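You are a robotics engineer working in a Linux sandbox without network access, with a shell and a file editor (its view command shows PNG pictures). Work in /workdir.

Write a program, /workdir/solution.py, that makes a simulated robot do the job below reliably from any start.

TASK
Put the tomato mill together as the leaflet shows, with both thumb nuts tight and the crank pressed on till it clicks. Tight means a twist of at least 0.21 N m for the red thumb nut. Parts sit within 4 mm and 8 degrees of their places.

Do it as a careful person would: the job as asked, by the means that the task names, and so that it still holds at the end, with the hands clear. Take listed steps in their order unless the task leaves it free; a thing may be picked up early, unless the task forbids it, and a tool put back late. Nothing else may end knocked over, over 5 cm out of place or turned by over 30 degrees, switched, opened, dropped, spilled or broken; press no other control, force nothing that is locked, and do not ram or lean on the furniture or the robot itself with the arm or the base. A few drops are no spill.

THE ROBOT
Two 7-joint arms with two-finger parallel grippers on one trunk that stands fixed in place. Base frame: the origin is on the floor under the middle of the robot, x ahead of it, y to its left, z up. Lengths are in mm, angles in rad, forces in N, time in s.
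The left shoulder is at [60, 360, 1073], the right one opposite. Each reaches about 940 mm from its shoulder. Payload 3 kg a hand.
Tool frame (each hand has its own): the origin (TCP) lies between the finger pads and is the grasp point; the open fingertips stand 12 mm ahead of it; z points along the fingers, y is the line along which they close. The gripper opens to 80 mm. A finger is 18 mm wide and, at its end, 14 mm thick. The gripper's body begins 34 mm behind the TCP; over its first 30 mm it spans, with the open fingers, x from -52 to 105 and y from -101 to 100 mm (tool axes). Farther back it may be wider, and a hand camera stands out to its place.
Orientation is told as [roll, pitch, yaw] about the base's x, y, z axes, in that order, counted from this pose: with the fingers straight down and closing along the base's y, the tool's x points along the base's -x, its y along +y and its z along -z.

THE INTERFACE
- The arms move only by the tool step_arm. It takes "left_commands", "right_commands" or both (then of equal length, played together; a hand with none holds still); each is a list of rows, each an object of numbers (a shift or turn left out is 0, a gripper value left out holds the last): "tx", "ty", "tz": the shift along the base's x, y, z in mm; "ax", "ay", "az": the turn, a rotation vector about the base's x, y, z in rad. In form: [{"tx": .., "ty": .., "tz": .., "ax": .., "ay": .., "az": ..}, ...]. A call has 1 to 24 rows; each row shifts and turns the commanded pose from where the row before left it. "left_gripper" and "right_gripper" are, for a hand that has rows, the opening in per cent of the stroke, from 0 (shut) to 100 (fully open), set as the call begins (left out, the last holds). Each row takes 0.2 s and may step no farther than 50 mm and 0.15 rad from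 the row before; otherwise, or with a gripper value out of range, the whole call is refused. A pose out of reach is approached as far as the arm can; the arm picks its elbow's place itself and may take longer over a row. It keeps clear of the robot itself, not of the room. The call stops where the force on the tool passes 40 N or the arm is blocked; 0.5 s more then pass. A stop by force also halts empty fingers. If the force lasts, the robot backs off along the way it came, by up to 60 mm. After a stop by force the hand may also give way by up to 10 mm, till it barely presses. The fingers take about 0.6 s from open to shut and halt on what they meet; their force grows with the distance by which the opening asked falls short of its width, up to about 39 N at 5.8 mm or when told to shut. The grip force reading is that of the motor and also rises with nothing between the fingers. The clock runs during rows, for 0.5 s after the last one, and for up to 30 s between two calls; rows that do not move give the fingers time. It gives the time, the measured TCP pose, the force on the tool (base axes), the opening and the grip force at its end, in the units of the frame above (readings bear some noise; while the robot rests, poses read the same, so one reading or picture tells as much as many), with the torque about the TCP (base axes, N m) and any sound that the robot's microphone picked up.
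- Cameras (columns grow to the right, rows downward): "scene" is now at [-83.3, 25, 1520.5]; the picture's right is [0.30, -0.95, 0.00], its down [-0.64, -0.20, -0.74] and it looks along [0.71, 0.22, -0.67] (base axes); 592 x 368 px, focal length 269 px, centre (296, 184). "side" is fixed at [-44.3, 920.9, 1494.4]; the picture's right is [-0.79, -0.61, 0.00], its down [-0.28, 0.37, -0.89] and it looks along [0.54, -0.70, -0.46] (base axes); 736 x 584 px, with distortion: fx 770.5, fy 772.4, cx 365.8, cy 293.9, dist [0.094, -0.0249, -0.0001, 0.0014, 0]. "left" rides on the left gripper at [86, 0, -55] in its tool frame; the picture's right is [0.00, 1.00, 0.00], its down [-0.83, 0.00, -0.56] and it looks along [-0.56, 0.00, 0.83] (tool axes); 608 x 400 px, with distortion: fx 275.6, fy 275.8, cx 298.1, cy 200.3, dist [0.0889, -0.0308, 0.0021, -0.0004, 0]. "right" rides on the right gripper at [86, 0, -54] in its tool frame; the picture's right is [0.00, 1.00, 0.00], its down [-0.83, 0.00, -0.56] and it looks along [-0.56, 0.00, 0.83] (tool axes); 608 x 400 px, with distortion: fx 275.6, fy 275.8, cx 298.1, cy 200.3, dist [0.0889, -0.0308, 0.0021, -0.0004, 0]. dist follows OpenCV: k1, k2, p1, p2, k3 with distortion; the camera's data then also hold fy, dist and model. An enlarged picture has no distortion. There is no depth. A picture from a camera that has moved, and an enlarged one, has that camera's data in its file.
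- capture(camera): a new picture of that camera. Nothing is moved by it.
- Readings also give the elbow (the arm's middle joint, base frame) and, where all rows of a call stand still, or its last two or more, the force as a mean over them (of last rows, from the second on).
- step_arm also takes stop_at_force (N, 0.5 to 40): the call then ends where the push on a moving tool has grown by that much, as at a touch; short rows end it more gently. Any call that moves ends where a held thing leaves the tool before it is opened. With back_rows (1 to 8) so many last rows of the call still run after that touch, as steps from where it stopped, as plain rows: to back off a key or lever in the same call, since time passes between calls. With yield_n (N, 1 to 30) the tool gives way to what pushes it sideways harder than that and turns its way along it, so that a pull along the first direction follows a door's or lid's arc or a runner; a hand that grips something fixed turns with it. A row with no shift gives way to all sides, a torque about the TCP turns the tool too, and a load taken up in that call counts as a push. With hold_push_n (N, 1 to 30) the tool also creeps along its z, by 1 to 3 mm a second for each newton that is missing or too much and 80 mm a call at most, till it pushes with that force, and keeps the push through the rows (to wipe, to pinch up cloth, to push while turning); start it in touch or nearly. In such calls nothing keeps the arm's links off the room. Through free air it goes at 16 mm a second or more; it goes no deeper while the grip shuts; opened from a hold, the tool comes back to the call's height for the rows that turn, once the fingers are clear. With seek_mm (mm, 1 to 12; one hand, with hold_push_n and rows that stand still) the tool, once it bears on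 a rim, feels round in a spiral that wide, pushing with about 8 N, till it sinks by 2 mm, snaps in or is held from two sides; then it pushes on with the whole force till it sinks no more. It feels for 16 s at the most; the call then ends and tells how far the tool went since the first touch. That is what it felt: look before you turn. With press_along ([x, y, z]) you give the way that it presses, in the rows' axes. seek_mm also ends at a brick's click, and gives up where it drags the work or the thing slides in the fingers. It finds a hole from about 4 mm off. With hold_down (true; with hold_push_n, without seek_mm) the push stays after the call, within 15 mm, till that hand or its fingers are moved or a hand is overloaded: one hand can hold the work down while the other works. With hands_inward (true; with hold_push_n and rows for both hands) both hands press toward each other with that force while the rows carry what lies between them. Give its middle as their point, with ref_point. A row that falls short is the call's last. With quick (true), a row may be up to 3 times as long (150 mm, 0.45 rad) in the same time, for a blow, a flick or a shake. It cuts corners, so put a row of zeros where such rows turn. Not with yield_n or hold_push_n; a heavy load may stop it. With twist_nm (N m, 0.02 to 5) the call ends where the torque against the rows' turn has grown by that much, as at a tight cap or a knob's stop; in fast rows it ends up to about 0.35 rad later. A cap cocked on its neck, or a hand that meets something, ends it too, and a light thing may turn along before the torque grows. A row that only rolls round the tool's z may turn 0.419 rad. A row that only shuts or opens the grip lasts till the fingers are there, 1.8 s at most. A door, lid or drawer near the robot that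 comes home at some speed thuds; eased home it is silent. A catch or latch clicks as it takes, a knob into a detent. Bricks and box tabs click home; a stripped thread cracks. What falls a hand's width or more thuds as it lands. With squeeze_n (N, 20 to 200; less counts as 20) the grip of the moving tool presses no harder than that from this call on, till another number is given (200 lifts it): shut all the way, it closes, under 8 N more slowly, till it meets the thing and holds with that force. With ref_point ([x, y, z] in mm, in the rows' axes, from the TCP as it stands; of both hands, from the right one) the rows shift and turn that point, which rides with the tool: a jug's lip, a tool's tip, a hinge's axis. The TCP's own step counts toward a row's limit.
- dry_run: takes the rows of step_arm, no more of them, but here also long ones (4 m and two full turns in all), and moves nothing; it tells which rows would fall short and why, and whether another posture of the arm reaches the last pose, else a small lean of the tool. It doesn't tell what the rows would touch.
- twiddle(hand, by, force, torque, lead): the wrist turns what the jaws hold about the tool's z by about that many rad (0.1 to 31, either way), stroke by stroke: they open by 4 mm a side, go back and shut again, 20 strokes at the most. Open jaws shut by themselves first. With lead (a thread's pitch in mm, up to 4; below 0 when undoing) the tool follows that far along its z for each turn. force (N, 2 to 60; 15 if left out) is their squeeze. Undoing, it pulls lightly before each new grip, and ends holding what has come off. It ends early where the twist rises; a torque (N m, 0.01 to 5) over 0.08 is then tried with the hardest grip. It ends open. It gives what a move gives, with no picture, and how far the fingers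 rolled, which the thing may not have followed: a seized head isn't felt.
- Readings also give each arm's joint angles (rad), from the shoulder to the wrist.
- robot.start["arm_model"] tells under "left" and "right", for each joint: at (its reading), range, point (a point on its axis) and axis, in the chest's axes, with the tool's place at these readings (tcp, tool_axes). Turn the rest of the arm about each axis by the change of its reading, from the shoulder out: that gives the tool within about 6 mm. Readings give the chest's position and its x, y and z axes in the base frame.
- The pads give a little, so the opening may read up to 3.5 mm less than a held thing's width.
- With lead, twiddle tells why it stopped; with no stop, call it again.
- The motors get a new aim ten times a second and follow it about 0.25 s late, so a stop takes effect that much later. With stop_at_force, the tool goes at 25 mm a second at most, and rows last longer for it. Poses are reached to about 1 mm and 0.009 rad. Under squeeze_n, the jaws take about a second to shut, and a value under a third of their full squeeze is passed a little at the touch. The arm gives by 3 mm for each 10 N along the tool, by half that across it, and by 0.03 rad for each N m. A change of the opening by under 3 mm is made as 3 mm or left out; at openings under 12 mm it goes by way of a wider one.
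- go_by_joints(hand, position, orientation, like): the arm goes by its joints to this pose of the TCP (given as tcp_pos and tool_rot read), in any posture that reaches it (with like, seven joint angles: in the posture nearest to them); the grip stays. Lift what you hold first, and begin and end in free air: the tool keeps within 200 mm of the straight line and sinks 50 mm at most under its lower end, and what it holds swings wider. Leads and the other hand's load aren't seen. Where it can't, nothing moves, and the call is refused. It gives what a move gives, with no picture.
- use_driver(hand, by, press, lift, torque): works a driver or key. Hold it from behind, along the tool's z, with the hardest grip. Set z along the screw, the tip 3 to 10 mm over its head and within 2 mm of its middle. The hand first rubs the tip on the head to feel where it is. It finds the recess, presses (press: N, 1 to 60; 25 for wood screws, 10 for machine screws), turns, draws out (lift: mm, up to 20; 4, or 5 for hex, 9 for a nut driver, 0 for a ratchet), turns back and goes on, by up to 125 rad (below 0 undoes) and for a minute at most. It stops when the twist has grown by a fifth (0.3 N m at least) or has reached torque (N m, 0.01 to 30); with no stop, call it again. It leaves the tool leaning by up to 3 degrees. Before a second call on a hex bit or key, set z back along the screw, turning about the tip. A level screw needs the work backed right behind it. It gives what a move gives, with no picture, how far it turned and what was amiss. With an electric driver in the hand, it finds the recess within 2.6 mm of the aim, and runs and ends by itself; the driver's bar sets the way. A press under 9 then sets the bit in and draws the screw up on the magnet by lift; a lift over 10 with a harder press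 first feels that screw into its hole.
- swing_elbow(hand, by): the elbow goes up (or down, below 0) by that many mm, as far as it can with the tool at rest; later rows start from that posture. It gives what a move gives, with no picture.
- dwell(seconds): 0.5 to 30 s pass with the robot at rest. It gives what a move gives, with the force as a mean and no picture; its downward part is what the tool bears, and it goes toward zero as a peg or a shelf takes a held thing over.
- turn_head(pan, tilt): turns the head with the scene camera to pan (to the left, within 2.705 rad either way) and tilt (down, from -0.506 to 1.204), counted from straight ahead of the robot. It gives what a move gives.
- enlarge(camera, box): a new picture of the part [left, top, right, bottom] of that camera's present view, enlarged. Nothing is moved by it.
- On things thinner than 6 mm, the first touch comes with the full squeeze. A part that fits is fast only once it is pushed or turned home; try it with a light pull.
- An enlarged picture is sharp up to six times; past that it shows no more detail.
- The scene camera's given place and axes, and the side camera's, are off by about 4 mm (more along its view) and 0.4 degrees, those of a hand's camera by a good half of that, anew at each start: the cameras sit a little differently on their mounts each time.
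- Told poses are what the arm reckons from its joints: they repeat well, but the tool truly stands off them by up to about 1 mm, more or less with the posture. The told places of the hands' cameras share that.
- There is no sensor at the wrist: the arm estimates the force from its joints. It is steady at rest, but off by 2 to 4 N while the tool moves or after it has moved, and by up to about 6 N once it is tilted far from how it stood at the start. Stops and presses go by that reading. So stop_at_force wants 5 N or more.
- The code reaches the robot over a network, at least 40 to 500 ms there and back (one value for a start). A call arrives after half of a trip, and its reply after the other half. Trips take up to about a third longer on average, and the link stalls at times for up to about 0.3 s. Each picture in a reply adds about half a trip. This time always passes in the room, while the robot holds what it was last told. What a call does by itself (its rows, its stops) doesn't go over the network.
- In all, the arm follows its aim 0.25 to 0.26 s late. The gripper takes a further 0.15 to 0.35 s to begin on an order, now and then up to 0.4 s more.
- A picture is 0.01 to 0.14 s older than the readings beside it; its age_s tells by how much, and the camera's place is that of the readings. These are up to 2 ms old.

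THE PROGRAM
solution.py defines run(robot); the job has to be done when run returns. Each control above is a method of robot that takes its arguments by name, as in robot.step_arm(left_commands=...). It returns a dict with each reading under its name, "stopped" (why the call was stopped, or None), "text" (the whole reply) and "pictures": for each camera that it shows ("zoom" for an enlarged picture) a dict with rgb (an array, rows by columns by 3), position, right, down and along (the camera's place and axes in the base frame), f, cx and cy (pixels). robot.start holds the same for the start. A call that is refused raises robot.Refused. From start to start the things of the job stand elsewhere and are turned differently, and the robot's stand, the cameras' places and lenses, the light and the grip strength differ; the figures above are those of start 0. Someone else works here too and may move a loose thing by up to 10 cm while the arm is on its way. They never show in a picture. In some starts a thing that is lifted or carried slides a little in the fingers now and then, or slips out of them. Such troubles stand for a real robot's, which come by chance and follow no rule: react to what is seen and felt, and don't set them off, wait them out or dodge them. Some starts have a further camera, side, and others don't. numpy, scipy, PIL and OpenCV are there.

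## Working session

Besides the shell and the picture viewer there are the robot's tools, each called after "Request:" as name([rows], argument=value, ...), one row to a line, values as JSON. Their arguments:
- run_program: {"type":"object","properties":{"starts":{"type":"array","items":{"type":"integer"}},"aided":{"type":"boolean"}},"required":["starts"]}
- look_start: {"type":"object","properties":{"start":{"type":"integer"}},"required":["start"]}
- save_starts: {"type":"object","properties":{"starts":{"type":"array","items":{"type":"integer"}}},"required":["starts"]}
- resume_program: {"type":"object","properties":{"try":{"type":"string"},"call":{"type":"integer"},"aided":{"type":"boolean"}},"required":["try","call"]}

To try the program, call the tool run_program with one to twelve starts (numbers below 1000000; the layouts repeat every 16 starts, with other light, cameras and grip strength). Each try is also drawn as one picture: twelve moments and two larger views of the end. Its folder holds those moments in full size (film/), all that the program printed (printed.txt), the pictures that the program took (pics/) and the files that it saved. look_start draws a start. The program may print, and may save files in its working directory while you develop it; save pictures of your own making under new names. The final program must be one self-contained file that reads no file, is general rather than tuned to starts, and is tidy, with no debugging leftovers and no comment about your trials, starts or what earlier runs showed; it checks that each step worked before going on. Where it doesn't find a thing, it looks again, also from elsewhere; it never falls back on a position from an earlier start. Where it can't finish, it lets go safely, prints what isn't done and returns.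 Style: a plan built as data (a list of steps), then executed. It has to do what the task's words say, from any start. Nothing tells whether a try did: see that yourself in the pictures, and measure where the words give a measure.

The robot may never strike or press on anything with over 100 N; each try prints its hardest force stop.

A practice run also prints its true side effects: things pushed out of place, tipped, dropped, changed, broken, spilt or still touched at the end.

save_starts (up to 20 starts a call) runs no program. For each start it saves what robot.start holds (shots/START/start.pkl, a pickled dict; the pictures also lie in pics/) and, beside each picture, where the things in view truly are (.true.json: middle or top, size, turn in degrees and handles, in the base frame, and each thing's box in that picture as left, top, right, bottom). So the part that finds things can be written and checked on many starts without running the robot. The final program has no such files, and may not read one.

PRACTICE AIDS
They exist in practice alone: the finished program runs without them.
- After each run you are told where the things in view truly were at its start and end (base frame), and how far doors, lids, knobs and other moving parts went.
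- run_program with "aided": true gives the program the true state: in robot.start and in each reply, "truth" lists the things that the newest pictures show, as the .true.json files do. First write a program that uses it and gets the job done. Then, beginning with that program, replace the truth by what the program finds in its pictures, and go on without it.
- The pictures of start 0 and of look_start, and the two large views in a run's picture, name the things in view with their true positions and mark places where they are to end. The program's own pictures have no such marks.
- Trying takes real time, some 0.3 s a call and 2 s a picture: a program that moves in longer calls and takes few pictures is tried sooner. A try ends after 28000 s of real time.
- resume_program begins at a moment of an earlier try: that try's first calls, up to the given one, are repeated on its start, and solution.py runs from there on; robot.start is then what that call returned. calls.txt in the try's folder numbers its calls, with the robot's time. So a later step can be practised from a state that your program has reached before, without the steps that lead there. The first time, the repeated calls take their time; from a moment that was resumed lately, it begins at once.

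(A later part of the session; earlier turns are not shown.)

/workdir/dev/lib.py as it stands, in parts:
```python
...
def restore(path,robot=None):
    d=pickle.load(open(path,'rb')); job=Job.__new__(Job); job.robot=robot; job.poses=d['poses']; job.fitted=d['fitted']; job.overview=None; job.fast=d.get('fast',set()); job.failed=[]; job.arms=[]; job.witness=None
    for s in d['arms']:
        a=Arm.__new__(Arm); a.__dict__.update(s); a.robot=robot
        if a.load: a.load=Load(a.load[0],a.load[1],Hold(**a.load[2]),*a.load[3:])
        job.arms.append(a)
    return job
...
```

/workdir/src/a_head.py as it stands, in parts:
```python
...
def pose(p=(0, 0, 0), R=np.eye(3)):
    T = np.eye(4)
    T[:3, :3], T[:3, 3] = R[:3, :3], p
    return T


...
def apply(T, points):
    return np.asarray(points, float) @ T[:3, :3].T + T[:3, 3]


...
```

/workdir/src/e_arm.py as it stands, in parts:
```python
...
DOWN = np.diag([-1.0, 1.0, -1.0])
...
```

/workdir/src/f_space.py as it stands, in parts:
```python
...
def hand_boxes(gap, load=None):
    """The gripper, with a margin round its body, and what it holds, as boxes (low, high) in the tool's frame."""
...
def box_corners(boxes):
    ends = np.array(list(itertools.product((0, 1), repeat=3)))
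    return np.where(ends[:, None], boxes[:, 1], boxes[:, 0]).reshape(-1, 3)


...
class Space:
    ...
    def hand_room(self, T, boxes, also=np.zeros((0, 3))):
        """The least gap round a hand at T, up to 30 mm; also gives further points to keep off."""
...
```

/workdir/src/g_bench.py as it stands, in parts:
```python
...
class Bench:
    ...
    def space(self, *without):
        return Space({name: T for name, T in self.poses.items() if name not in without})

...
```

```bash
cd /workdir && grep -E "bush" runs/035_start111/log.txt | cut -c1-200; echo; grep -E "bush" runs/035_start109/log.txt | cut -c1-200; echo;  grep -E "bush" runs/033_start31/log.txt | cut -c1-200; sed -n '/^def identify/,/^def /p' src/d_vision.py
```

```text
[169]   id 0.79 bush [390.2 287.3 755.1] tilt 179.7 yaw -179.5
[429] EMPTY SEAT bush
[435]   id 0.28 bush [534.4  18.5 880.4] tilt 79.0 yaw 14.4
[435] STEP bush
[443]   id 0.80 bush [390.3 287.5 755.1] tilt 179.8 yaw -178.9
[443] MOVE bush left c10.0 ask 155 [390. 287. 756.] lean 25d yaw -90 -> relay t105 [505. 267. 773.] lean 50u yaw 0 2.0s
[459]    release bush [260.2  36.4  19.9] tilt 105.1 yaw 177.8 F [-3.0, 1.9, 0.6] gap 22.3
[461] STEP bush
[468]   id 0.83 bush [506.3 267.8 766.3] tilt 89.9 yaw -93.8
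[468] MOVE bush left c3.6 ask 70 [488. 268. 770.] lean 20u yaw 180 -> relay t90 [502. 258. 770.] lean 20u yaw -60 2.3s
[485]    release bush [266.7  47.   13.4] tilt 90.5 yaw -25.8 F [0.4, 0.4, 0.2] gap 22.3
[487] STEP bush
[494]   id 0.81 bush [493.4 273.4 766.1] tilt 90.2 yaw 38.1
[494] MOVE bush left c3.5 ask 65 [503. 257. 770.] lean 25u yaw -60 -> relay t90 [502. 258. 770.] lean 25u yaw -60 1.4s
[506]    release bush [267.2  47.7  13.2] tilt 90.2 yaw -56.6 F [0.3, 0.9, -1.4] gap 22.3
[508] STEP bush
[515]   id 0.79 bush [492.7 274.  765.7] tilt 90.3 yaw 33.8
[515] MOVE bush left c4.0 ask 65 [498. 265. 770.] lean 25u yaw -60 -> relay t90 [498. 265. 770.] lean 25u yaw -60 1.7s
[529]    release bush [267.5  47.9  13.4] tilt 90.4 yaw -56.0 F [1.4, 0.8, 2.0] gap 22.3
[531] STEP bush
[538]   id 0.79 bush [492.2 275.1 765.5] tilt 90.3 yaw 32.7
[538] MOVE bush left c4.6 ask 95 [497. 266. 769.] lean 5d yaw -60 -> relay t90 [494. 267. 770.] lean 5d yaw 180 2.3s
[552]    release bush [260.3  36.8  12.4] tilt 90.3 yaw -178.0 F [-1.0, 2.1, 0.9] gap 22.3
[554] STEP bush
[561]   id 0.82 bush [503.2 267.6 765.9] tilt 90.0 yaw -90.3
[561] MOVE bush left c3.9 ask 80 [485. 268. 770.] lean 10d yaw -0 -> relay t90 [508. 267. 770.] lean 10d yaw -180 2.1s
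[575]    release bush [260.8  51.   12.6] tilt 89.7 yaw -5.6 F [-1.2, 0.4, 1.7] gap 22.3
[577] STEP bush
[584]   id 0.78 bush [489.1 267.6 766.2] tilt 90.1 yaw 90.5
[584] MOVE bush left c4.2 ask 45 [508. 267. 770.] lean 45u yaw -0 -> relay t15 [498. 267. 775.] lean 30d yaw 180 0.7s
[600]    release bush [260.3  42.4   2.4] tilt 14.5 yaw 95.3 F [1.5, 2.6, 3.2] gap 22.3
[602] STEP bush
[609]   id 0.84 bush [498.9 266.5 753.8] tilt 0.0 yaw -171.4
[609] MOVE bush left c0.1 ask 0 [499. 267. 772.] lean 0 yaw -180 -> FIT [551.   9. 907.] lean 0 yaw -96 0.3s
[660]    release bush [  0.3  -0.4 135.6] tilt 0.6 yaw -179.7 F [1.4, 1.7, 1.1] gap 22.3
[662] STEP bush
[669]   id 0.81 bush [551.7   8.9 889.2] tilt 0.0 yaw -87.8
[669] FITTED bush [ 0.  -0.2  0.4] tilt 0.3 yaw -179.9

[239]   id 0.32 bush [ 649.2 -449.4  757.6] tilt 89.4 yaw 167.9
[248]   id 0.29 bush [672.9 306.  766.3] tilt 102.2 yaw -72.0
[254]   id 0.22 bush [690.5 269.6 742.3] tilt 75.2 yaw 2.6
[305]   id 0.31 bush [ 647.1 -449.2  761.3] tilt 78.0 yaw 80.5
[314]   id 0.33 bush [672.2 305.4 764.8] tilt 102.8 yaw -55.4
[320]   id 0.21 bush [690.3 268.2 743.2] tilt 76.5 yaw -5.4
[372]   id 0.66 bush [344.  165.2 754.5] tilt 179.6 yaw -178.8
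[631] EMPTY SEAT bush
[637]   id 0.53 bush [580.3 -16.1 885.1] tilt 70.4 yaw -1.7
[637] STEP bush
[645]   id 0.65 bush [343.7 165.1 755.1] tilt 179.6 yaw 180.0
[645] MOVE bush left c10.1 ask 155 [344. 165. 756.] lean 25d yaw -75 -> relay t105 [483. 217. 773.] lean 50u yaw -0 2.0s
[661]    release bush [-235.5  -98.1   18.8] tilt 105.3 yaw -4.1 F [-1.5, 0.5, 0.2] gap 22.6
[663] STEP bush
[671]   id 0.82 bush [483.6 219.4 766. ] tilt 89.8 yaw -100.1
[671] MOVE bush left c4.0 ask 80 [465. 220. 770.] lean 10d yaw -0 -> relay t90 [485. 217. 771.] lean 10d yaw 180 2.3s
[682]    release bush [-235.4 -111.2   12.3] tilt 89.7 yaw 157.0 F [0.5, 0.3, 2.5] gap 22.6
[684] STEP bush
[691]   id 0.76 bush [467.  214.6 766.1] tilt 90.1 yaw -94.9
[691] MOVE bush left c4.4 ask 45 [486. 215. 770.] lean 45u yaw -0 -> relay t15 [475. 217. 775.] lean 30d yaw -150 0.7s
[709]    release bush [-237.  -101.9    2.8] tilt 15.1 yaw -61.1 F [-1.0, -0.6, 0.4] gap 22.6
[711] STEP bush
[718]   id 0.81 bush [478.2 219.  754. ] tilt 0.0 yaw -160.5
[718] MOVE bush left c0.2 ask 0 [478. 219. 773.] lean 0 yaw -150 -> FIT [580. -19. 907.] lean 0 yaw -94 0.3s
[773]    release bush [  0.6   1.2 135.1] tilt 0.1 yaw -14.7 F [-0.9, 0.7, 4.2] gap 23.0
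[775] STEP bush
[782]   id 0.62 bush [580.  -19.6 888.9] tilt 0.0 yaw -107.8
[782] FITTED bush [-0.1  0.1  0. ] tilt 0.2 yaw -17.9

[167]   id 0.79 bush [390.1 287.1 755.4] tilt 179.9 yaw -178.3
[410] STEP bush
[418]   id 0.79 bush [390.  287.  755.6] tilt 179.8 yaw -177.6
[418] MOVE bush left c9.9 ask 155 [390. 287. 757.] lean 25d yaw -90 -> relay t105 [504. 266. 773.] lean 50u yaw 0 2.5s
[434]    release bush [259.   37.2  18.8] tilt 104.9 yaw 178.2 F [-2.5 -0.3  3.9] gap 22.6
[436] STEP bush
[443]   id 0.83 bush [506.  268.  766.4] tilt 89.8 yaw -89.5
[443] MOVE bush left c3.6 ask 70 [488. 268. 770.] lean 20u yaw -180 -> relay t90 [501. 257. 771.] lean 20u yaw -60 3.1s
[459]    release bush [266.1  48.1  12.1] tilt 89.7 yaw -62.6 F [-2.3  0.4  2.6] gap 22.6
[461] STEP bush
[468]   id 0.85 bush [489.1 271.8 766.2] tilt 89.9 yaw 31.2
[468] MOVE bush left c6.9 ask 60 [494. 263. 775.] lean 30d yaw 121 -> relay t15 [500. 273. 769.] lean 45u yaw 60 0.7s
[485]    release bush [260.1  43.5   3.8] tilt 14.9 yaw -130.8 F [-2.9 -3.   0.9] gap 22.9
[487] STEP bush
[494]   id 0.85 bush [496.8 268.6 754.3] tilt 0.0 yaw -40.5
[494] MOVE bush left c0.1 ask 0 [497. 269. 773.] lean 0 yaw -180 -> FIT [551.   9. 907.] lean 0 yaw -92 0.4s
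[545]    release bush [  0.5  -0.4 134.9] tilt 0.2 yaw -45.0 F [-1.8 -0.5  1.4] gap 22.9
[547] STEP bush
[554]   id 0.75 bush [551.5   9.1 889.6] tilt 0.0 yaw 47.2
[554] FITTED bush [ 0.1 -0.3  0.2] tilt 0.3 yaw -45.0
def identify(kind, guess, views, trust):
    """The pose of a thing that lies anyhow near a guessed pose, from close views, and how sure it is.

    Any other pose has to be surer than the guessed one by trust."""
    mesh = MESHES[kind]
    core = ROUND_CORES.get(kind, mesh)
    under = np.r_[apply(guess, core.middle)[:2], apply(guess, mesh.verts)[:, 2].min()]
    spots = grid(under, 18, 2.4, np.arange(-18, 19, 3))
    hits = distinct(scan(core, WAYS_OF_LYING[kind], spots, views, 1.8), core, 5, 5, 0.25)
    if core is mesh:
        tries = [refine(kind, T, views) for _, T in hits]
    else:
        T = max((fit(core, T, views, (1.5,) * 3, (0.06,) * 3) for _, T in hits), key=lambda t: t[1])[0]
        tries = [refine(kind, best_spin(kind, T, views), views)]
    expected, best = refine(kind, guess, views), max(tries, key=lambda t: t[1])
    return best if best[1] > expected[1] + trust * (expected[1] > SURE) else expected


def fit_camera(mount, T, views, finger_views):
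```

```bash
cd /workdir && cat src/c_parts.py; awk '$1>=1036 && $1<=1056' runs/035_start103/all.txt | cut -c1-300; grep -n crank runs/035_start103/log.txt | cut -c1-200
```

```text
# ---------------------------------------------------------------- the kit, in mm
# Each part has its own frame: z is up once it is fitted, and the origin lies in the middle of its underside.
# The bowl's x runs through its two studs, and its handle points along -y.

SEAT, EAR, STUD_TOP, STUD_X = 62.0, 134.5, 151.0, 110.2
ROTOR_FOOT, ROTOR_LENGTH = SEAT + 5.0, 99.0
BAR_TOP = EAR + 5.0
CLEAR = ROTOR_FOOT + ROTOR_LENGTH + 20.0  # a height at which a carried part passes over the mill
BOARD_X, BOARD_Y, BOARD_THICKNESS, BOARD_TOP = 440.0, 160.0, 14.0, 754.0
SOCKET = (-245.0, 70.0, 0.0)
STROKE = 80.0


def bowl_body():
    return lathe([(60.7, 61), (60.9, 71.6), (96.3, 132.6), (92.6, 131.6), (58.2, 71.6), (58, SEAT - 0.7),
                  (51.4, SEAT - 0.7), (51.4, 60)], hollow=True, sides=64)


def stud(side):
    return lathe([(2.9, EAR), (2.9, STUD_TOP - 1), (2, STUD_TOP)], pose(side * STUD_X * X), sides=16)


def bowl_fittings():
    handle = pose((0, -106.8, 122.8), swing(Z, -Y))
    solids = [lathe([(8.9, 0), (10.9, 2), (10.9, 63), (8.9, 65)], handle, RED, sides=16)]
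    for side in (-1, 1):
        solids += [block(sorted((side * 93.7, side * 126)), (-13.4, 13.4), (EAR - 4.2, EAR)), stud(side)]
    for k in range(3):
        out = turn(Z * k * 2 * math.pi / 3) @ Y
        solids += [lathe([(9, 0), (9, 11.8)], pose(104 * out), RED, sides=16),
                   rod(104 * out + 11.8 * Z, 93.9 * out + 88.4 * Z, 4)]
    return solids


def rotor_core():
    return [lathe([(3, 0), (3.9, 1), (3.9, 13)], sides=16),
            lathe([(13, 13), (13, 30), (12, 31)], sides=24),
            lathe([(4, 31), (4, ROTOR_LENGTH - 0.9), (3.1, ROTOR_LENGTH)], sides=20)]


def rotor_blade():
    section = ((12.6, 0), (12.6, 2.1), (51, 2.1), (51, 0))
    return loft([[(r * math.cos(a), r * math.sin(a), z + up) for r, up in section]
                 for a, z in zip(np.linspace(0, 5.79, 13), np.linspace(-0.5, 27.3, 13))])


def crank_solids():
    hub = [(10.9, 0), (10.9, 14.2), (10, 15.1), (10.9, 16), (10.9, 19), (9.9, 20),
           (0.01, 20), (0.01, 15), (4.3, 15), (4.3, 0.9), (5.2, 0)]
    knob = [(6.4, 4.5), (9.7, 15), (12, 27), (12.6, 36), (12.3, 41), (10.7, 43.8), (8, 45)]
    return [lathe(hub, hollow=True), block((8, 71.3), (-7.5, 7.5), (0.1, 4.5)), lathe(knob, pose(63 * X), RED)]


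def bar_solids():
    holes = [lathe([(r, 4.9), (r, 5.02)], pose(x * X), sides=20) for x, r in ((-110, 3.6), (0, 7.5), (110, 3.6))]
    return [block((-126, 126), (-12.8, 12.8), (0, 5))] + holes


def finger_solids(gap):
    def section(half, inner, outer, z):
        return [(-half, inner, z), (half, inner, z), (half, outer, z), (-half, outer, z)]

    tip = [(8.8, -5.9), (8.6, 9.2), (7.9, 10.8), (6.1, 11.7)]
    finger = [[section(half, 0, 9.4, z) for half, z in tip], [section(half, 9.4, 14.25, z) for half, z in tip],
              [section(10.25, 17.1, 24.8, -22), section(9, 8, 15.5, -6.2)]]
    return [loft(apply(pose(R=turn(Z * a)) @ pose(Y * gap / 2), rings)) for a in (0, math.pi) for rings in finger]


def board_fixtures():
    pegs = [lathe([(4, 0), (4, 7)], pose((-365, y, 0)), sides=8) for y in (-30, 70)]
    rests = [block((x - 4, x + 4), (80, 120), (0, 8)) for x in (250, 350)]
    return [lathe([(11, 0), (11, 14), (4.5, 14), (4.5, 0)], pose(SOCKET), hollow=True, sides=16)] + pegs + rests


FIXTURES = Mesh(*board_fixtures())
MESHES = {
    'board': Mesh(block((-BOARD_X, BOARD_X), (-BOARD_Y, BOARD_Y), (-BOARD_THICKNESS, 0)), *board_fixtures()),
    'leaflet': Mesh(loft([[(-210, y, z), (210, y, z), (210, y + 2, z), (-210, y + 2, z)]
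                          for y, z in ((0, 0), (134, 265))])),
    'bowl': Mesh(bowl_body(), *bowl_fittings()),
    'disc': Mesh(lathe([(56.5, 0), (56.5, 2.6), (55.8, 3.2), (11, 3.2), (11, 17.1), (10.1, 18), (5.5, 18),
                        (4.6, 17.1), (4.6, 0)], hollow=True, sides=40)),
    'rotor': Mesh(*rotor_core(), rotor_blade()),
    'spring': Mesh(lathe([(8.1, 0), (8.5, 0.4), (8.2, 1.5), (8.2, 32.5), (8.5, 33.6), (8.1, 34), (6.4, 34), (6, 33.6),
                          (6, 0.4), (6.4, 0)], paint=RIBBED, hollow=True)),
    'bar': Mesh(*bar_solids()),
    'bush': Mesh(lathe([(6.3, 0), (7, 0.7), (7, 5), (11.3, 5), (12, 5.7), (12, 14.3), (11.3, 15), (5.2, 15),
                        (4.5, 14.3), (4.5, 0.7), (5.2, 0)], hollow=True)),
    'nut': Mesh(lathe([(6.8, 0), (7.5, 0.7), (7.5, 4), (3.25, 4), (3.25, 0.8), (4.05, 0)], hollow=True),
                lathe([(14.35, 4), (14.6, 5), (14.6, 16), (14.35, 17), (4.05, 17), (3.25, 16.2), (3.25, 4)],
                      paint=RED, hollow=True)),
    'crank': Mesh(*crank_solids()),
}
ROUND_CORES = {'bowl': Mesh(bowl_body()), 'rotor': Mesh(*rotor_core())}
TRIMMINGS = {'bowl': Mesh(*bowl_fittings()), 'rotor': Mesh(rotor_blade())}


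def spins(R, count):
    return [turn(Z * k * 2 * math.pi / count) @ R for k in range(count)]


def leanings(degrees, pitch):
    """Turns that tip z by each of these angles to all sides, about pitch degrees apart."""
    tilts = np.radians(degrees)
    return [R for t in tilts for R in spins(turn(Y * t), max(1, round(360 * math.sin(t) / pitch)))]


WAYS_OF_LYING = {
    'board': spins(np.eye(3), 240)[160:201],
    'leaflet': spins(np.eye(3), 90)[56:80],
    'bowl': leanings((0, 5), 5),
    'disc': leanings((0, 8), 12),
    'rotor': leanings((0, 8, 16, 24, 32, 40, 48, 62, 76, 120, 132), 8),
    'spring': leanings((0, 70, 90), 12),
    'bar': spins(np.eye(3), 120)[:60],
    'bush': leanings((0, 35, 62, 90, 145, 180), 24),
    'nut': leanings((0, 30, 60, 90, 150, 180), 24),
    'crank': [R for roll, dip in ((0, 0), (-1.43, 0), (1.43, 0), (-1.75, 0.2), (1.75, 0.2))
              for R in spins(turn(Y * dip) @ turn(X * roll), 48)],
}


1036 step_arm right 2 [  0.    0.  -71.1] {} [438.6, -341.3, 905.8] [0.003, 0.0, 1.702] F [-0.1, 0.7, 1.0] gap 80.1 elbow [82.0, -358.8, 1398.9] None 
1039 go_by_joints right 0 [0 0 0] {} [417.9, -322.8, 906.1] [0.0, -0.002, 0.103] F [-0.3, 0.4, -0.6] gap 80.1 elbow [63.0, -357.0, 1400.0] None 
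1042 step_arm right 5 [0 0 0] {'right_gripper': 51.25} [417.9, -322.7, 906.1] [0.0, -0.002, 0.105] F [-0.3, 0.5, -0.6] gap 40.9 elbow [63.0, -357.0, 1400.0] None 
1043 go_by_joints right 0 [0 0 0] {} [389.4, -297.2, 799.8] [-0.004, 0.827, 2.077] F [-0.6, -1.3, 3.0] gap 40.9 elbow [191.1, -297.0, 1365.0] None 
1046 step_arm right 5 [  8.3 -14.5 -16. ] {'stop_at_force': 6.0} [397.6, -312.0, 783.5] [-0.003, 0.825, 2.074] F [-0.3, -2.3, 2.1] gap 40.9 elbow [210.9, -294.9, 1354.9] None 
1047 step_arm right 8 [  7.8 -14.2 -14.9] {'stop_at_force': 6.0} [404.9, -325.1, 769.0] [-0.004, 0.826, 2.075] F [-0.6, -0.3, 3.4] gap 40.9 elbow [229.0, -294.1, 1345.0] stopped in row 8 (right hand): the force on the tool passed its limit at 40 N (the readings are from 
1048 step_arm right 5 [0 0 0] {'right_gripper': 0.0} [405.0, -325.0, 769.0] [-0.002, 0.826, 2.075] F [-1.2, -0.3, 2.5] gap 23.8 elbow [229.0, -294.1, 1345.0] None 
1049 step_arm right 4 [ 0.  0. 30.] {} [405.1, -325.0, 798.5] [-0.004, 0.826, 2.075] F [-0.4, -2.2, 1.1] gap 23.8 elbow [197.9, -307.2, 1364.0] None 
1050 step_arm right 6 [  0.   0. 201.] {} [405.1, -324.8, 999.8] [-0.002, 0.824, 2.075] F [-0.6, -0.6, 0.3] gap 23.8 elbow [-16.9, -393.8, 1388.9] None 
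1051 go_by_joints right 0 [0 0 0] {} [418.7, -298.0, 1000.4] [0.004, -0.606, 3.14] F [-0.4, 1.3, -1.0] gap 23.8 elbow [115.0, -352.0, 1395.0] None 
1052 step_arm right 5 [   0.    0. -182.] {} [418.2, -298.3, 818.7] [0.005, -0.611, 3.138] F [0.0, 1.8, 0.1] gap 23.8 elbow [230.1, -340.9, 1350.9] None 
1053 step_arm right 13 [  0.5   0.3 -30.7] {'stop_at_force': 6.0} [419.0, -298.5, 789.2] [-0.002, -0.611, -3.141] F [0.5, 0.9, 2.0] gap 23.8 elbow [252.1, -339.9, 1337.0] stopped in row 13 (right hand): the force on the tool changed by as much as was asked; the commanded 
1054 step_arm right 5 [0 0 0] {'right_gripper': 43.49999999999999} [418.8, -297.6, 789.2] [-0.002, -0.611, -3.141] F [0.2, 0.4, 1.3] gap 34.8 elbow [251.9, -339.1, 1337.0] None 
1055 step_arm right 4 [25.8 -0.1 36.9] {} [444.3, -297.7, 826.4] [-0.002, -0.611, -3.141] F [-0.3, 1.8, -0.6] gap 34.8 elbow [238.8, -342.1, 1345.1] None 
1056 go_by_joints right 0 [0 0 0] {} [422.7, -286.8, 915.7] [0.002, -0.002, 1.852] F [0.1, -0.7, -0.9] gap 34.8 elbow [62.1, -354.0, 1400.2] None 
6:[129]   id 0.71 crank [ 476.7 -325.4  764.8] tilt 82.5 yaw -151.3
205:[1028] EMPTY SEAT crank
206:[1034]   id 0.15 crank [497.1  -8.5 925.4] tilt 77.9 yaw -90.8
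208:[1034] STEP crank
209:[1041]   id 0.72 crank [ 476.9 -325.5  765.1] tilt 82.4 yaw -151.4
210:[1041] MOVE crank right c4.5 ask 35 [ 405. -326.  769.] lean 47u yaw 119 -> relay t0 [ 419. -298.  788.] lean 35d yaw 180 1.5s
214:[1053]    release crank [ 247.5 -100.2    1.3] tilt 0.2 yaw -2.0 F [0.5, 0.9, 2.0] gap 23.8
215:[1055] STEP crank
216:[1062]   id 0.71 crank [ 419.5 -235.   754.4] tilt 0.0 yaw -92.4
217:[1062] MOVE crank right c0.5 ask 0 [ 419. -235.  768.] lean 0 yaw 88 -> FIT [522.  11. 918.] lean 0 yaw 90 0.5s
227:[1105]    release crank [  0.9   0.3 153.2] tilt 0.2 yaw -0.1 F [-0.7, 0.4, 2.4] gap 21.6
230:[1115] STEP crank
231:[1121]   id 0.70 crank [522.3   7.7 905.8] tilt 0.0 yaw -90.5
232:[1121] FITTED crank [2.7 1.1 0.7] tilt 0.0 yaw 0.0
```

```bash
cd /workdir && cat > /tmp/t.py <<'E'
import sys; sys.path.insert(0,'/workdir/dev')
from lib import *
job=restore('/workdir/runs/035_start103/cp_1034_crank.pkl')
arm=job.arms[1]
print(job.poses['board'][:3,3], job.poses['board'][:3,:3])
sp=job.space('crank')
T=pose([404.9,-325.1,769.0],Rotation.from_euler('xyz',[-0.004,0.826,2.075]).as_matrix()@DOWN)
boxes=hand_boxes(40.9)
for b in boxes:
    print(b.tolist(), round(sp.hand_room(T,b[None]),1), round(apply(T,box_corners(b[None]))[:,2].min(),1), apply(T,box_corners(b[None]))[apply(T,box_corners(b[None]))[:,2].argmin()].round(0))
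print(T[:3,:3])
E
timeout 200 python3 -u /tmp/t.py; grep -A3 "^1047" runs/035_start103/all.txt | cut -c1-100; grep -E "^ *1047" runs/035_start103/calls.txt | cut -c1-600; grep "\[1047\]" runs/035_start103/log.txt | cut -c1-900; cat runs/035_start103/printed.txt | cut -c1-300 | tail
```

```text
[487.12  10.63 753.37] [[-0.01  1.   -0.  ]
 [-1.   -0.01  0.  ]
 [ 0.    0.    1.  ]]
[[-22.0, -104.0, -64.0], [22.0, 104.0, -31.0]] 20.2 773.6 [ 296. -343.  774.]
[[-35.0, -104.0, -110.0], [35.0, 104.0, -58.0]] 29.0 782.3 [ 282. -318.  782.]
[[-56.0, -22.0, -110.0], [0.0, 22.0, -40.0]] 1.5 754.9 [ 353. -277.  755.]
[[68.0, -20.0, -90.0], [112.0, 20.0, -43.0]] 30.0 848.1 [ 394. -348.  848.]
[[0.0, -12.0, -110.0], [80.0, 12.0, -62.0]] 30.0 811.0 [ 372. -291.  811.]
[[-52.0, -52.0, -270.0], [52.0, 52.0, -105.0]] 30.0 801.8 [ 305. -252.  802.]
[[-9.0, -34.75, -6.0], [9.0, -20.45, 9.4]] 2.6 756.1 [ 423. -316.  756.]
[[-9.0, 20.45, -6.0], [9.0, 34.75, 9.4]] 2.5 755.9 [ 375. -343.  756.]
[[-6.3, -34.75, -6.0], [6.3, -20.45, 12.0]] 2.9 756.3 [ 425. -319.  756.]
[[-6.3, 20.45, -6.0], [6.3, 34.75, 12.0]] 2.7 756.1 [ 377. -346.  756.]
[[-10.0, -40.95, -14.0], [10.0, -28.45, -6.0]] 12.4 765.8 [ 424. -301.  766.]
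[[-10.0, 28.45, -14.0], [10.0, 40.95, -6.0]] 12.2 765.6 [ 364. -335.  766.]
[[-11.0, -46.45, -34.0], [11.0, -32.45, -14.0]] 17.1 770.5 [ 425. -294.  770.]
[[-11.0, 32.45, -34.0], [11.0, 46.45, -14.0]] 16.8 770.3 [ 356. -332.  770.]
[[ 0.33 -0.87  0.36]
 [-0.59 -0.49 -0.64]
 [ 0.74 -0.   -0.68]]
1047 step_arm right 8 [  7.8 -14.2 -14.9] {'stop_at_force': 6.0} [404.9, -325.1, 769.0] [-0.004, 0.8
1048 step_arm right 5 [0 0 0] {'right_gripper': 0.0} [405.0, -325.0, 769.0] [-0.002, 0.826, 2.075] F
1049 step_arm right 4 [ 0.  0. 30.] {} [405.1, -325.0, 798.5] [-0.004, 0.826, 2.075] F [-0.4, -2.2, 
1050 step_arm right 6 [  0.   0. 201.] {} [405.1, -324.8, 999.8] [-0.002, 0.824, 2.075] F [-0.6, -0.
1047 1950.2 s step_arm
[1047]    * step_arm ['stop_at_force'] right [404.9, -325.1, 769.0] F [-0.6, -0.3, 3.4] M [0.25, 0.03, -0.24] gap 40.9 {'stopped': 'the force on the tool passed its limit at 40 N (the readings are from after the stop); the', 'stops so far': '1, the hardest at 40 N'}
bar: the bar has slipped out
first nut: the first nut has slipped out
second nut: the second nut is not where it was
The mill is put together.
end cpu 154 MB 263
```

```bash
cd /workdir && for k in disc bush; do for r in runs/035_*; do grep -A1 "EMPTY SEAT $k" $r/log.txt | tail -1 | sed "s|^|$r |" | cut -c1-140; done; done; echo; for k in disc bush spring; do echo $k; for r in runs/033_* runs/035_*; do grep -B1 "FITTED $k" $r/log.txt | head -1 | awk '{printf "%s ", $3}'; done; echo; done; sed -n 1,360p src/d_vision.py
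```

```text
runs/035_start100 [165]   id 0.49 disc [728.9  31.1 811.5] tilt 5.3 yaw -89.9
runs/035_start101 [181]   id 0.54 disc [582.5 -81.4 811.6] tilt 5.8 yaw 176.0
runs/035_start102 [183]   id 0.45 disc [582.7 -19.9 802.5] tilt 2.7 yaw -0.0
runs/035_start103 [249]   id 0.55 disc [522.3   9.1 815.5] tilt 0.0 yaw 90.8
runs/035_start105 [179]   id 0.51 disc [523.9  16.2 815.1] tilt 2.0 yaw 175.2
runs/035_start108 [184]   id 0.47 disc [531.   24.6 804.5] tilt 5.3 yaw 0.2
runs/035_start109 [380]   id 0.50 disc [583.8 -18.1 803.8] tilt 4.1 yaw -0.7
runs/035_start111 [177]   id 0.55 disc [550.9   7.3 815.5] tilt 0.0 yaw 89.4
runs/035_start100 [437]   id 0.23 bush [742.9  33.3 892.6] tilt 95.0 yaw -22.1
runs/035_start101 [452]   id 0.23 bush [569.6 -77.8 884.2] tilt 62.0 yaw 9.6
runs/035_start103 [616]   id 0.21 bush [520.    1.4 889.2] tilt 69.2 yaw 83.3
runs/035_start105 [440]   id 0.76 bush [519.2  21.1 878.5] tilt 67.0 yaw 82.7
runs/035_start108 [454]   id 0.45 bush [529.   30.6 886.9] tilt 73.5 yaw 2.5
runs/035_start109 [637]   id 0.53 bush [580.3 -16.1 885.1] tilt 70.4 yaw -1.7
runs/035_start111 [435]   id 0.28 bush [534.4  18.5 880.4] tilt 79.0 yaw 14.4

disc
0.79 0.85 0.82 0.78 0.81 0.83 0.81 0.83 0.82 0.82 0.77 0.70 0.78 0.74 0.83 0.85 
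bush
0.59 0.74 0.72 0.67 0.77 0.69 0.75 0.75 0.72 0.68 0.61 0.61 0.70 0.62 0.81 
spring
0.66 0.77 0.73 0.72 0.79 0.70 0.78 0.73 0.73 0.56 0.55 0.71 0.62 0.69 0.78 
# ---------------------------------------------------------------- pictures

SURE = 0.36  # the share of a thing's outline that the pictures have to bear out


def told_camera(picture):
    u, _, v = np.linalg.svd(np.array([picture[k] for k in ('right', 'down', 'along')], float).T)
    return pose(picture['position'], u @ v)


class View:
    """An enlarged picture with its pinhole camera and the edge and colour maps drawn from it."""

    def __init__(self, picture, tool, mount, hand):
        self.tool, self.camera = tool, tool @ mount
        self.hand, self.hidden_by, self.masked = hand, hand, hand
        self.focal = float(picture['f'])
        self.centre = np.array([picture['cx'], picture['cy']], float) - 0.5
        self.rgb = np.ascontiguousarray(picture['rgb'], np.uint8)
        self.size = np.array(self.rgb.shape[1::-1])
        self.maps = {}

    @property
    def eye(self):
        return self.camera[:3, 3]

    def project(self, points):
        local = apply(inverse(self.camera), points)
        depth = np.maximum(local[..., 2], 1.0)
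        return local[..., :2] / depth[..., None] * self.focal + self.centre, depth

    def inside(self, pixels, margin=3):
        return np.all((pixels >= margin) & (pixels < self.size - 1 - margin), axis=-1)

    def tones(self):
        """Brightness on a square-root scale, and redness."""
        if 'tones' not in self.maps:
            rgb = self.rgb.astype(np.float32)
            r, g, b = cv2.split(cv2.GaussianBlur(rgb, (0, 0), 0.8))
            redness = (r - (g + b) / 2) / (r + g + b + 25)
            self.maps['tones'] = np.sqrt(rgb.mean(2) + 10), redness - np.median(redness).clip(-0.05, 0.05)
        return self.maps['tones']

    def slopes(self, blur):
        """Edge vectors, in units of the picture's own grain."""
        if blur not in self.maps:
            best = None
            for tone, least in zip(self.tones(), (0.02, 0.004)):
                smooth = cv2.GaussianBlur(tone, (0, 0), blur)
                g = cv2.merge([cv2.Scharr(smooth, -1, 1, 0), cv2.Scharr(smooth, -1, 0, 1)]) / 32
                size = cv2.magnitude(g[..., 0].copy(), g[..., 1].copy())
                grain = max(1.6 * float(np.percentile(size[::3, ::3], 35)), least / blur)
                g, size = g / grain, size / grain
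                best = (g, size) if best is None else (np.where((size > best[1])[..., None], g, best[0]), None)
            self.maps[blur] = best[0]
        return self.maps[blur]

    def looks(self, paint, scale):
        """Where the picture shows that kind of surface, at scale pixels to the mm."""
        redness = self.tones()[1]
        if paint == RIBBED:
            busy = np.linalg.norm(self.slopes(1.0), axis=2) > 3
            return (redness < 0.15) & (cv2.blur(busy.astype(np.float32), (round(4 * scale) + 1,) * 2) > 0.4)
        return redness > 0.08 if paint == RED else redness < 0.15

    def clues(self, within, place):
        """A stack of maps that leave known things out: edges nearby for eight directions, then red."""
        slack = max(1, round(within * self.focal / np.linalg.norm(place - self.eye)))
        known = np.zeros(self.rgb.shape[:2], np.uint8)
        for mesh, T in self.masked:
            pixels, depth = self.project(apply(T, mesh.verts))
            for corners in np.rint(pixels[mesh.faces[depth[mesh.faces].min(1) > 5]]).astype(np.int32):
                cv2.fillConvexPoly(known, corners, 1)
        free = 1 - cv2.dilate(known, np.ones((5, 5), np.uint8))
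        free[[0, -1]] = free[:, [0, -1]] = 0
        g = self.slopes(1.0 if slack < 5 else 2.0)
        power = (g * g).sum(2) + 1e-6
        disc = cv2.getStructuringElement(cv2.MORPH_ELLIPSE, (2 * slack + 1,) * 2)
        layers = []
        for a in np.arange(8) * math.pi / 8:
            share = np.square(g[..., 0] * math.cos(a) + g[..., 1] * math.sin(a)) / power
            near = cv2.dilate(free * power / (power + 16) * np.square(np.square(share)), disc)
            near = cv2.blur(near, (slack | 1,) * 2)
            layers.append(near - 0.8 * cv2.blur(near, (10 * slack + 11,) * 2))
        layers.append(((self.tones()[1] - 0.07) / 0.1).clip(0, 1))
        return (np.stack(layers) * free).astype(np.float32)

    def covered(self, points, things, slack=0.6):
        """Which of the points lie behind one of the (mesh, pose) things."""
        pixels, depth = self.project(points)
        hidden = np.zeros(len(points), bool)
        if not len(points):
            return hidden
        low, high = pixels.min(0), pixels.max(0)
        for mesh, T in things:
            eye = apply(inverse(T), self.eye)
            front = np.einsum('ij,ij->i', mesh.normals, eye - mesh.middles) > 0
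            uv, z = self.project(apply(T, mesh.verts))
            tri = mesh.faces[front]
            lo, hi = uv[tri].min(1), uv[tri].max(1)
            near = np.all((hi >= low) & (lo <= high), 1) & (z[tri].min(1) > 5)
            tri, lo, hi = tri[near], lo[near], hi[near]
            i, k = np.nonzero((pixels[:, :1] >= lo[:, 0]) & (pixels[:, :1] <= hi[:, 0])
                              & (pixels[:, 1:] >= lo[:, 1]) & (pixels[:, 1:] <= hi[:, 1]))
            d = uv[tri[k]] - pixels[i, None]
            e, f = np.roll(d, -1, 1), np.roll(d, -2, 1)
            share = e[..., 0] * f[..., 1] - e[..., 1] * f[..., 0]
            share /= np.minimum(share.sum(1, keepdims=True), -1e-9)
            nearness = (share / z[tri[k]]).sum(1)
            hidden[i[(share.min(1) > 0) & (nearness * (depth[i] - slack) > 1)]] = True
        return hidden

    def outline(self, mesh, T, count):
        """The visible edge points of a mesh at pose T: places, pixels, pixel normals, weights."""
        points, runs, contour = mesh.outline(apply(inverse(T), self.eye), count)
        points, runs = apply(T, points), runs @ T[:3, :3].T
        pixels = self.project(points)[0]
        along = unit(self.project(points + 0.1 * runs)[0] - pixels)
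        keep = self.inside(pixels)
        keep[keep] = ~self.covered(points[keep], [(mesh, T)] + self.hidden_by)
        normals = np.c_[-along[:, 1], along[:, 0]]
        return points[keep], pixels[keep], normals[keep], np.where(contour, 1.0, 0.5)[keep]

    def patches(self, mesh, T, count, others=()):
        """Points on the visible faces of a mesh at pose T, and their paint."""
        points, faces = mesh.surface(count)
        facing = np.einsum('ij,ij->i', mesh.normals[faces], unit(apply(inverse(T), self.eye) - points)) > 0.3
        points, paints = apply(T, points[facing]), mesh.paint[faces[facing]]
        seen = ~self.covered(points, [(mesh, T), *others])
        return points[seen], paints[seen]

    def probes(self, mesh, T):
        """Where to read the clues for a mesh at pose T: points, the layer for each, and weights."""
        points, runs, contour = mesh.outline(apply(inverse(T), self.eye), 120)
        points, runs = apply(T, points), runs @ T[:3, :3].T
        seen = ~self.covered(points, [(mesh, T)])
        along = (self.project(points + 0.1 * runs)[0] - self.project(points)[0])[seen]
        layers = np.rint(np.arctan2(along[:, 0], -along[:, 1]) * 8 / math.pi).astype(int) % 8
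        weights = np.where(contour, 1.0, 0.6)[seen]
        patches, paints = self.patches(mesh, T, 40)
        red = paints == RED
        colours = np.where(red, 0.4 / max(red.sum(), 1), -0.4 / max((~red).sum(), 4))
        return (np.r_[points[seen], patches], np.r_[layers, np.full(len(red), 8)],
                np.r_[weights / weights.sum(), colours])

    def read(self, clues, points, layers, shifts):
        """The clues under these points, for each shift of them all."""
        lens = np.array([[self.focal, 0, self.centre[0] + 0.5], [0, self.focal, self.centre[1] + 0.5], [0, 0, 1]])
        to_pixels = self.camera[:3, :3] @ lens.T
        a, b = ((points - self.eye) @ to_pixels).T.astype('f4'), (shifts @ to_pixels).T.astype('f4')
        near = 1 / np.maximum(a[2] + b[2][:, None], 1)
        u, v = (((a[k] + b[k][:, None]) * near).clip(0, self.size[k] - 1).astype(np.int32) for k in (0, 1))
        return clues.take((layers * self.size[1] + v) * self.size[0] + u)

    def edge_strength(self, pixels, normals, offsets, blur):
        """For each point, how much of an edge lies across its normal at each offset (0 to 1)."""
        at = (pixels[:, None] + offsets[None, :, None] * normals[:, None]).astype(np.float32)
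        g = cv2.remap(self.slopes(blur), at, None, cv2.INTER_LINEAR)
        across = np.abs(np.einsum('ijk,ik->ij', g, normals))
        size = np.linalg.norm(g, axis=2) + 1e-6
        ridge = ndimage.maximum_filter1d(across, 2 * int(round(1.5 * blur / (offsets[1] - offsets[0]))) + 1, axis=1)
        return across ** 2 / (across ** 2 + 9) * (across / size) ** 8 * (across / (ridge + 1e-6)) ** 4


def scan(mesh, turns, spots, views, slack):
    """Try a mesh resting on each spot in each turn; gives (score, pose) for the best tries, best first."""
    centre = spots.mean(0)
    stacks = [v.clues(slack, centre) for v in views]
    found = []
    for R in turns:
        lift = max(-(mesh.verts @ R[2]).min(), 0.0)
        T = pose(centre - flat(R @ mesh.middle) + lift * Z, R)
        probes = [v.probes(mesh, T) for v in views]
        shifts = spots - centre
        for stride, keep in ((7, max(50, len(spots) // 25)), (1, 12)):
            scores = sum(v.read(stack, points[::stride], layers[::stride], shifts) @ weights[::stride]
                         for v, stack, (points, layers, weights) in zip(views, stacks, probes)) / len(views)
            best = np.argsort(-scores)[:keep]
            shifts, scores = shifts[best], scores[best]
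        found += [(float(score), shifted(T, shift)) for score, shift in zip(scores, shifts)]
    return sorted(found, key=lambda hit: -hit[0])


def distinct(hits, mesh, apart, count, angle=math.pi):
    """The best of the hits that lie apart from each other, in place or in lean."""
    kept = []
    for score, T in hits:
        if len(kept) < count and all(np.linalg.norm(apply(T, mesh.middle) - apply(K, mesh.middle)) > apart
                                     or angle_between(T[:3, 2], K[:3, 2]) > angle for _, K in kept):
            kept.append((score, T))
    return kept


def grid(centre, half, pitch, heights=(0,)):
    xs, ys = (np.arange(-h, h + 0.1, pitch) for h in np.broadcast_to(half, 2))
    return centre + np.stack(np.meshgrid(xs, ys, heights), -1).reshape(-1, 3)


def nudged(T, step, about):
    """Pose T turned by step[3:] about a point and shifted by step[:3]."""
    R = turn(step[3:])
    return pose(about + step[:3] + R @ (T[:3, 3] - about), R @ T[:3, :3])


def edge_terms(view, mesh, T, about, reach, count):
    """Edge profiles across the outline, and how a nudge of the pose moves each point along them."""
    points, pixels, normals, weights = view.outline(mesh, T, count)
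    if len(points) < 5:
        return None
    pull = np.stack([np.einsum('ij,ij->i', view.project(points + 0.1 * d)[0] - pixels, normals) * 10
                     for d in (X, Y, Z)], 1)
    span = max(3.0, reach * np.linalg.norm(pull, axis=1).mean())
    blur = 1.0 if span < 14 else 2.0
    offsets = np.linspace(-span, span, 2 * int(min(span / 0.5 / blur, 40)) + 1)
    return dict(jac=np.c_[pull, np.cross(points - about, pull)], offsets=offsets, weights=weights, blur=blur,
                strength=view.edge_strength(pixels, normals, offsets, blur))


def settle(terms, stiffness, rest, step, widths):
    """Slide the outline onto the nearest strong edges, looking ever more narrowly."""
    for width in widths:
        A, b = stiffness.copy(), stiffness @ rest
        for t in terms:
            sigma = max(width * t['offsets'][-1], 0.9 * t['blur'])
            miss = t['offsets'] - (t['jac'] @ step)[:, None]
            vote = t['strength'] * np.exp(-0.5 * (miss / sigma) ** 2)
            total = vote.sum(1)
            trust = t['weights'] * total / (total + 0.4 / (t['offsets'][1] - t['offsets'][0])) / (2 * sigma) ** 2
            A += t['jac'].T @ (t['jac'] * trust[:, None])
            b += t['jac'].T @ (trust * (vote @ t['offsets']) / (total + 1e-9))
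        step = np.linalg.solve(A, b)
    return step


def support(terms, steps, slack=1.0):
    """The share of the outline that lies on edges after each of these nudges."""
    got, total = np.zeros(len(steps)), 1e-9
    for t in terms:
        pitch, n = t['offsets'][1] - t['offsets'][0], len(t['offsets'])
        wide = ndimage.maximum_filter1d(t['strength'], 2 * int(round(slack / pitch)) + 1, axis=1)
        k = np.rint(t['jac'] @ steps.T / pitch).astype(int) + n // 2
        got += t['weights'] @ (np.take_along_axis(wide, k.clip(0, n - 1), 1) * ((k >= 0) & (k < n)))
        total += t['weights'].sum()
    return got / total


def fit(mesh, T, views, shift=(3, 3, 3), tilt=(0.05, 0.05, 0.05), axes=np.eye(3), about=None, count=500):
    """Fit a mesh to one or two views, from pose T with the given doubt along and about these axes.

    Two lines of sight may miss each other a little. Gives the pose and the share of its outline that is borne out."""
    doubt = np.r_[shift, tilt, 0.4].astype(float)
    frame = block_diag(axes[:3, :3], axes[:3, :3], 1)
    stiffness = frame @ np.diag(doubt ** -2) @ frame.T
    pivot = mesh.middle if about is None else np.asarray(about, float)
    between = unit(np.cross(apply(T, pivot) - views[0].eye, views[-1].eye - views[0].eye))
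    start, skew, random = T, 0.0, np.random.default_rng(0)
    reach = min(2 * max(shift) + max(tilt) * mesh.radius, 14.0)
    for stage, share in enumerate((1.0, 0.45, 0.2, 0.0)):
        centre, terms = apply(T, pivot), []
        for view, side in zip(views, (between, -between)):
            t = edge_terms(view, mesh, shifted(T, skew * side), centre, reach * share, count)
            terms += [{**t, 'jac': np.c_[t['jac'], t['jac'][:, :3] @ side]}] if t else []
        if not terms:
            return T, 0.0
        if not share:
            break
        rest = np.r_[apply(start, pivot) - centre, rotvec(start[:3, :3] @ T[:3, :3].T), -skew]
        trials = np.zeros((1, 7))
        for spread in (1.0, 0.45, 0.2)[:3 - stage]:
            noise = random.normal(size=(500, 7)) * doubt * spread * share @ frame.T
            trials = np.r_[trials, trials[random.integers(len(trials), size=500)] + noise]
            slack = max(1.0, 0.12 * spread * terms[0]['offsets'][-1])
            trials = trials[np.argsort(-support(terms, trials, slack))[:5]]
        steps = np.array([settle(terms, stiffness, rest, s, (0.1, 0.06, 0.03, 0.02, 0.0, 0.0))
                          for s in np.r_[trials[:3], np.zeros((1, 7))]])
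        cost = np.einsum('ij,jk,ik->i', steps - rest, stiffness, steps - rest)
        step = steps[np.argmax(support(terms, steps) - 0.002 * cost)]
        T, skew = nudged(T, step[:6], centre), skew + step[6]
    seen = sum(len(t['weights']) for t in terms)
    return T, float(support(terms, np.zeros((1, 7)))[0]) * min(1.0, seen / (0.12 * count))


def paint_agrees(mesh, T, views):
    """How much of a mesh looks as its paint should, from 0 to 1; as glare may spoil a view, the best one counts."""
    def agreement(view):
        points, paints = view.patches(mesh, T, 200, view.hidden_by)
        pixels, depths = view.project(points)
        shares = [1.0]
        for paint in set(paints):
            u, v = np.rint(pixels[view.inside(pixels) & (paints == paint)]).astype(int).T
            if len(u) > 12:
                shares.append(view.looks(paint, view.focal / depths.mean())[v, u].mean() / (0.7 if paint else 0.9))
        return min(shares)

    return max(map(agreement, views))


def best_spin(kind, T, views):
    """Pose T turned about its own z to where the views show what stands out from the thing's round core."""
    def merit(R):
        total = 0.0
        for view, clues in zip(views, stacks):
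            points, layers, weights = view.probes(TRIMMINGS[kind], T @ pose(R=R))
            seen = ~view.covered(points, [(ROUND_CORES[kind], T)])
            total += view.read(clues, points[seen], layers[seen], np.zeros((1, 3)))[0] @ weights[seen]
        return total

    stacks = [view.clues(3.0, T[:3, 3]) for view in views]
    return T @ pose(R=max(spins(np.eye(3), 120), key=merit))


def refine(kind, T, views, doubt=1.5):
    """Fit a thing from a nearly right pose, and stand it straight if it nearly is; gives the pose and its score."""
    mesh = MESHES[kind]
    swivel = min(0.15, 3 * doubt / mesh.radius)
    lean = 0.01 if kind == 'bar' else swivel
    T, sure = fit(mesh, T, views, (doubt,) * 3, (lean, lean, swivel), about=(0, 0, mesh.middle[2]))
    if kind not in ROUND_CORES and angle_between(T[:3, 2], Z) < min(0.1, 2 / mesh.radius):
        T = nudged(T, np.r_[0, 0, 0, rotvec(swing(T[:3, 2], Z))], apply(T, mesh.middle))
        T, sure = fit(mesh, T, views, (0.7,) * 3, (1e-4, 1e-4, swivel / 3))
    return T, sure * paint_agrees(mesh, T, views)


def identify(kind, guess, views, trust):
    """The pose of a thing that lies anyhow near a guessed pose, from close views, and how sure it is.

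    Any other pose has to be surer than the guessed one by trust."""
    mesh = MESHES[kind]
    core = ROUND_CORES.get(kind, mesh)
    under = np.r_[apply(guess, core.middle)[:2], apply(guess, mesh.verts)[:, 2].min()]
    spots = grid(under, 18, 2.4, np.arange(-18, 19, 3))
    hits = distinct(scan(core, WAYS_OF_LYING[kind], spots, views, 1.8), core, 5, 5, 0.25)
    if core is mesh:
        tries = [refine(kind, T, views) for _, T in hits]
    else:
        T = max((fit(core, T, views, (1.5,) * 3, (0.06,) * 3) for _, T in hits), key=lambda t: t[1])[0]
        tries = [refine(kind, best_spin(kind, T, views), views)]
    expected, best = refine(kind, guess, views), max(tries, key=lambda t: t[1])
    return best if best[1] > expected[1] + trust * (expected[1] > SURE) else expected


def fit_camera(mount, T, views, finger_views):
    """Fit the camera's place on the hand together with the bowl's pose, to views of the bowl and of the fingers."""
    bowl, fingers = MESHES['bowl'], Mesh(*finger_solids(STROKE))
    stiffness = np.diag(np.array([5] * 3 + [0.05] * 3 + [1.5] * 3 + [0.006] * 3, float) ** -2)
    for reach in (4.0, 2.5, 1.5, 0.0):
        terms, centre = [], apply(T, bowl.middle)
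        for view in views + finger_views:
            view.camera, on_bowl = view.tool @ mount, view in views
            thing = (bowl, T, centre, reach) if on_bowl else (fingers, view.tool, centre, reach / 8)
            t = edge_terms(view, *thing, 1200 if on_bowl else 500)
            if t:
                pull, R = t['jac'][:, :3], view.tool[:3, :3]
                moment = t['jac'][:, 3:] + np.cross(centre - view.tool[:3, 3], pull)
                terms.append({**t, 'jac': np.c_[t['jac'] * on_bowl, -pull @ R, -moment @ R]})
        step = settle(terms, stiffness, np.zeros(12), np.zeros(12), (0.4, 0.3, 0.2, 0.15, 0.1, 0.05, 0.0, 0.0, 0.0))
        T, mount = nudged(T, step[:6], centre), nudged(mount, step[6:], np.zeros(3))
    return mount, T
```

```bash
cd /workdir && for r in runs/0[23]*; do [ -f $r/log.txt ] && grep -B1 "has slipped out" $r/log.txt | grep -v "^--" | sed "s|^|$(basename $r) |" | cut -c1-150; done | head -70
```

```text
024_start2 [338]    * go_by_joints {'hand': 'left', 'position': [630.3818694397794, -20.102024851093944, 959.3992999868155], 'orientation': [-0.001848
024_start2 [338] SETBACK Setback('the bush has slipped out')
025_start0 [435]    * go_by_joints [] left [671.5, 122.2, 969.0] F [-0.8, 0.5, -0.9] M [-0.08, 0.02, -0.04] gap 0.0 {'stopped': 'the held thing left t
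025_start0 [435] SETBACK Setback('the bush has slipped out')
026_start9 [604]    * go_by_joints [] right [543.7, -214.9, 983.2] F [0.8, 2.2, 1.6] M [-0.21, 0.17, 0.15] gap 0.0 {'stopped': 'the held thing left th
026_start9 [604] SETBACK Setback('the crank has slipped out')
030_start18 [139]    * step_arm [] left [474.5, 354.0, 918.0] F [0.2, 0.7, -1.9] M [0.02, 0.08, 0.1] gap 0.0 {'stopped': 'the held thing left the tool
030_start18 [139] SETBACK Setback('the disc has slipped out')
030_start18 [286]    * step_arm [] left [645.5, 141.8, 818.2] F [0.3, -0.7, -0.6] M [0.14, 0.03, 0.1] gap 0.0 {'stopped': 'the held thing left the too
030_start18 [286] SETBACK Setback('the spring has slipped out')
030_start18 [396]    * step_arm [] right [695.1, -319.3, 979.0] F [0.3, 1.1, 0.7] M [-0.06, -0.14, -0.14] gap 0.0 {'stopped': 'the held thing left the
030_start18 [396] SETBACK Setback('the bar has slipped out')
030_start21 [696]    * go_by_joints [] right [591.1, -242.7, 980.4] F [-0.1, 2.3, 0.0] M [-0.28, 0.0, 0.07] gap 0.0 {'stopped': 'the held thing left t
030_start21 [696] SETBACK Setback('the crank has slipped out')
033_start30 [668]    * go_by_joints [] right [609.4, -318.6, 1012.3] F [0.2, -0.2, 1.1] M [0.0, 0.04, 0.11] gap 0.0 {'stopped': 'the held thing left t
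033_start30 [668] SETBACK Setback('the crank has slipped out')
033_start30 [757]    * go_by_joints [] right [671.4, -206.4, 980.0] F [2.6, 1.6, 0.7] M [-0.15, 0.25, -0.07] gap 0.0 {'stopped': 'the held thing left 
033_start30 [757] SETBACK Setback('the crank has slipped out')
033_start30 [868]    * go_by_joints [] right [619.9, -216.5, 985.4] F [2.9, 3.5, -0.2] M [-0.44, 0.22, 0.1] gap 0.0 {'stopped': 'the held thing left t
033_start30 [868] SETBACK Setback('the crank has slipped out')
035_start102 [343]    * step_arm [] left [696.7, 235.3, 1003.6] F [2.0, -0.5, -1.4] M [0.31, 0.09, -0.09] gap 0.0 {'stopped': 'the held thing left the
035_start102 [343] SETBACK Setback('the spring has slipped out')
035_start103 [483]    * step_arm [] right [583.8, -290.4, 801.5] F [-0.6, 0.4, -1.3] M [0.02, -0.28, -0.17] gap 0.0 {'stopped': 'the held thing left t
035_start103 [483] SETBACK Setback('the bar has slipped out')
035_start103 [712]    * go_by_joints [] right [457.6, -159.8, 981.6] F [-0.5, -1.2, -1.1] M [0.11, -0.15, 0.0] gap 0.0 {'stopped': 'the held thing lef
035_start103 [712] SETBACK Setback('the first nut has slipped out')
```

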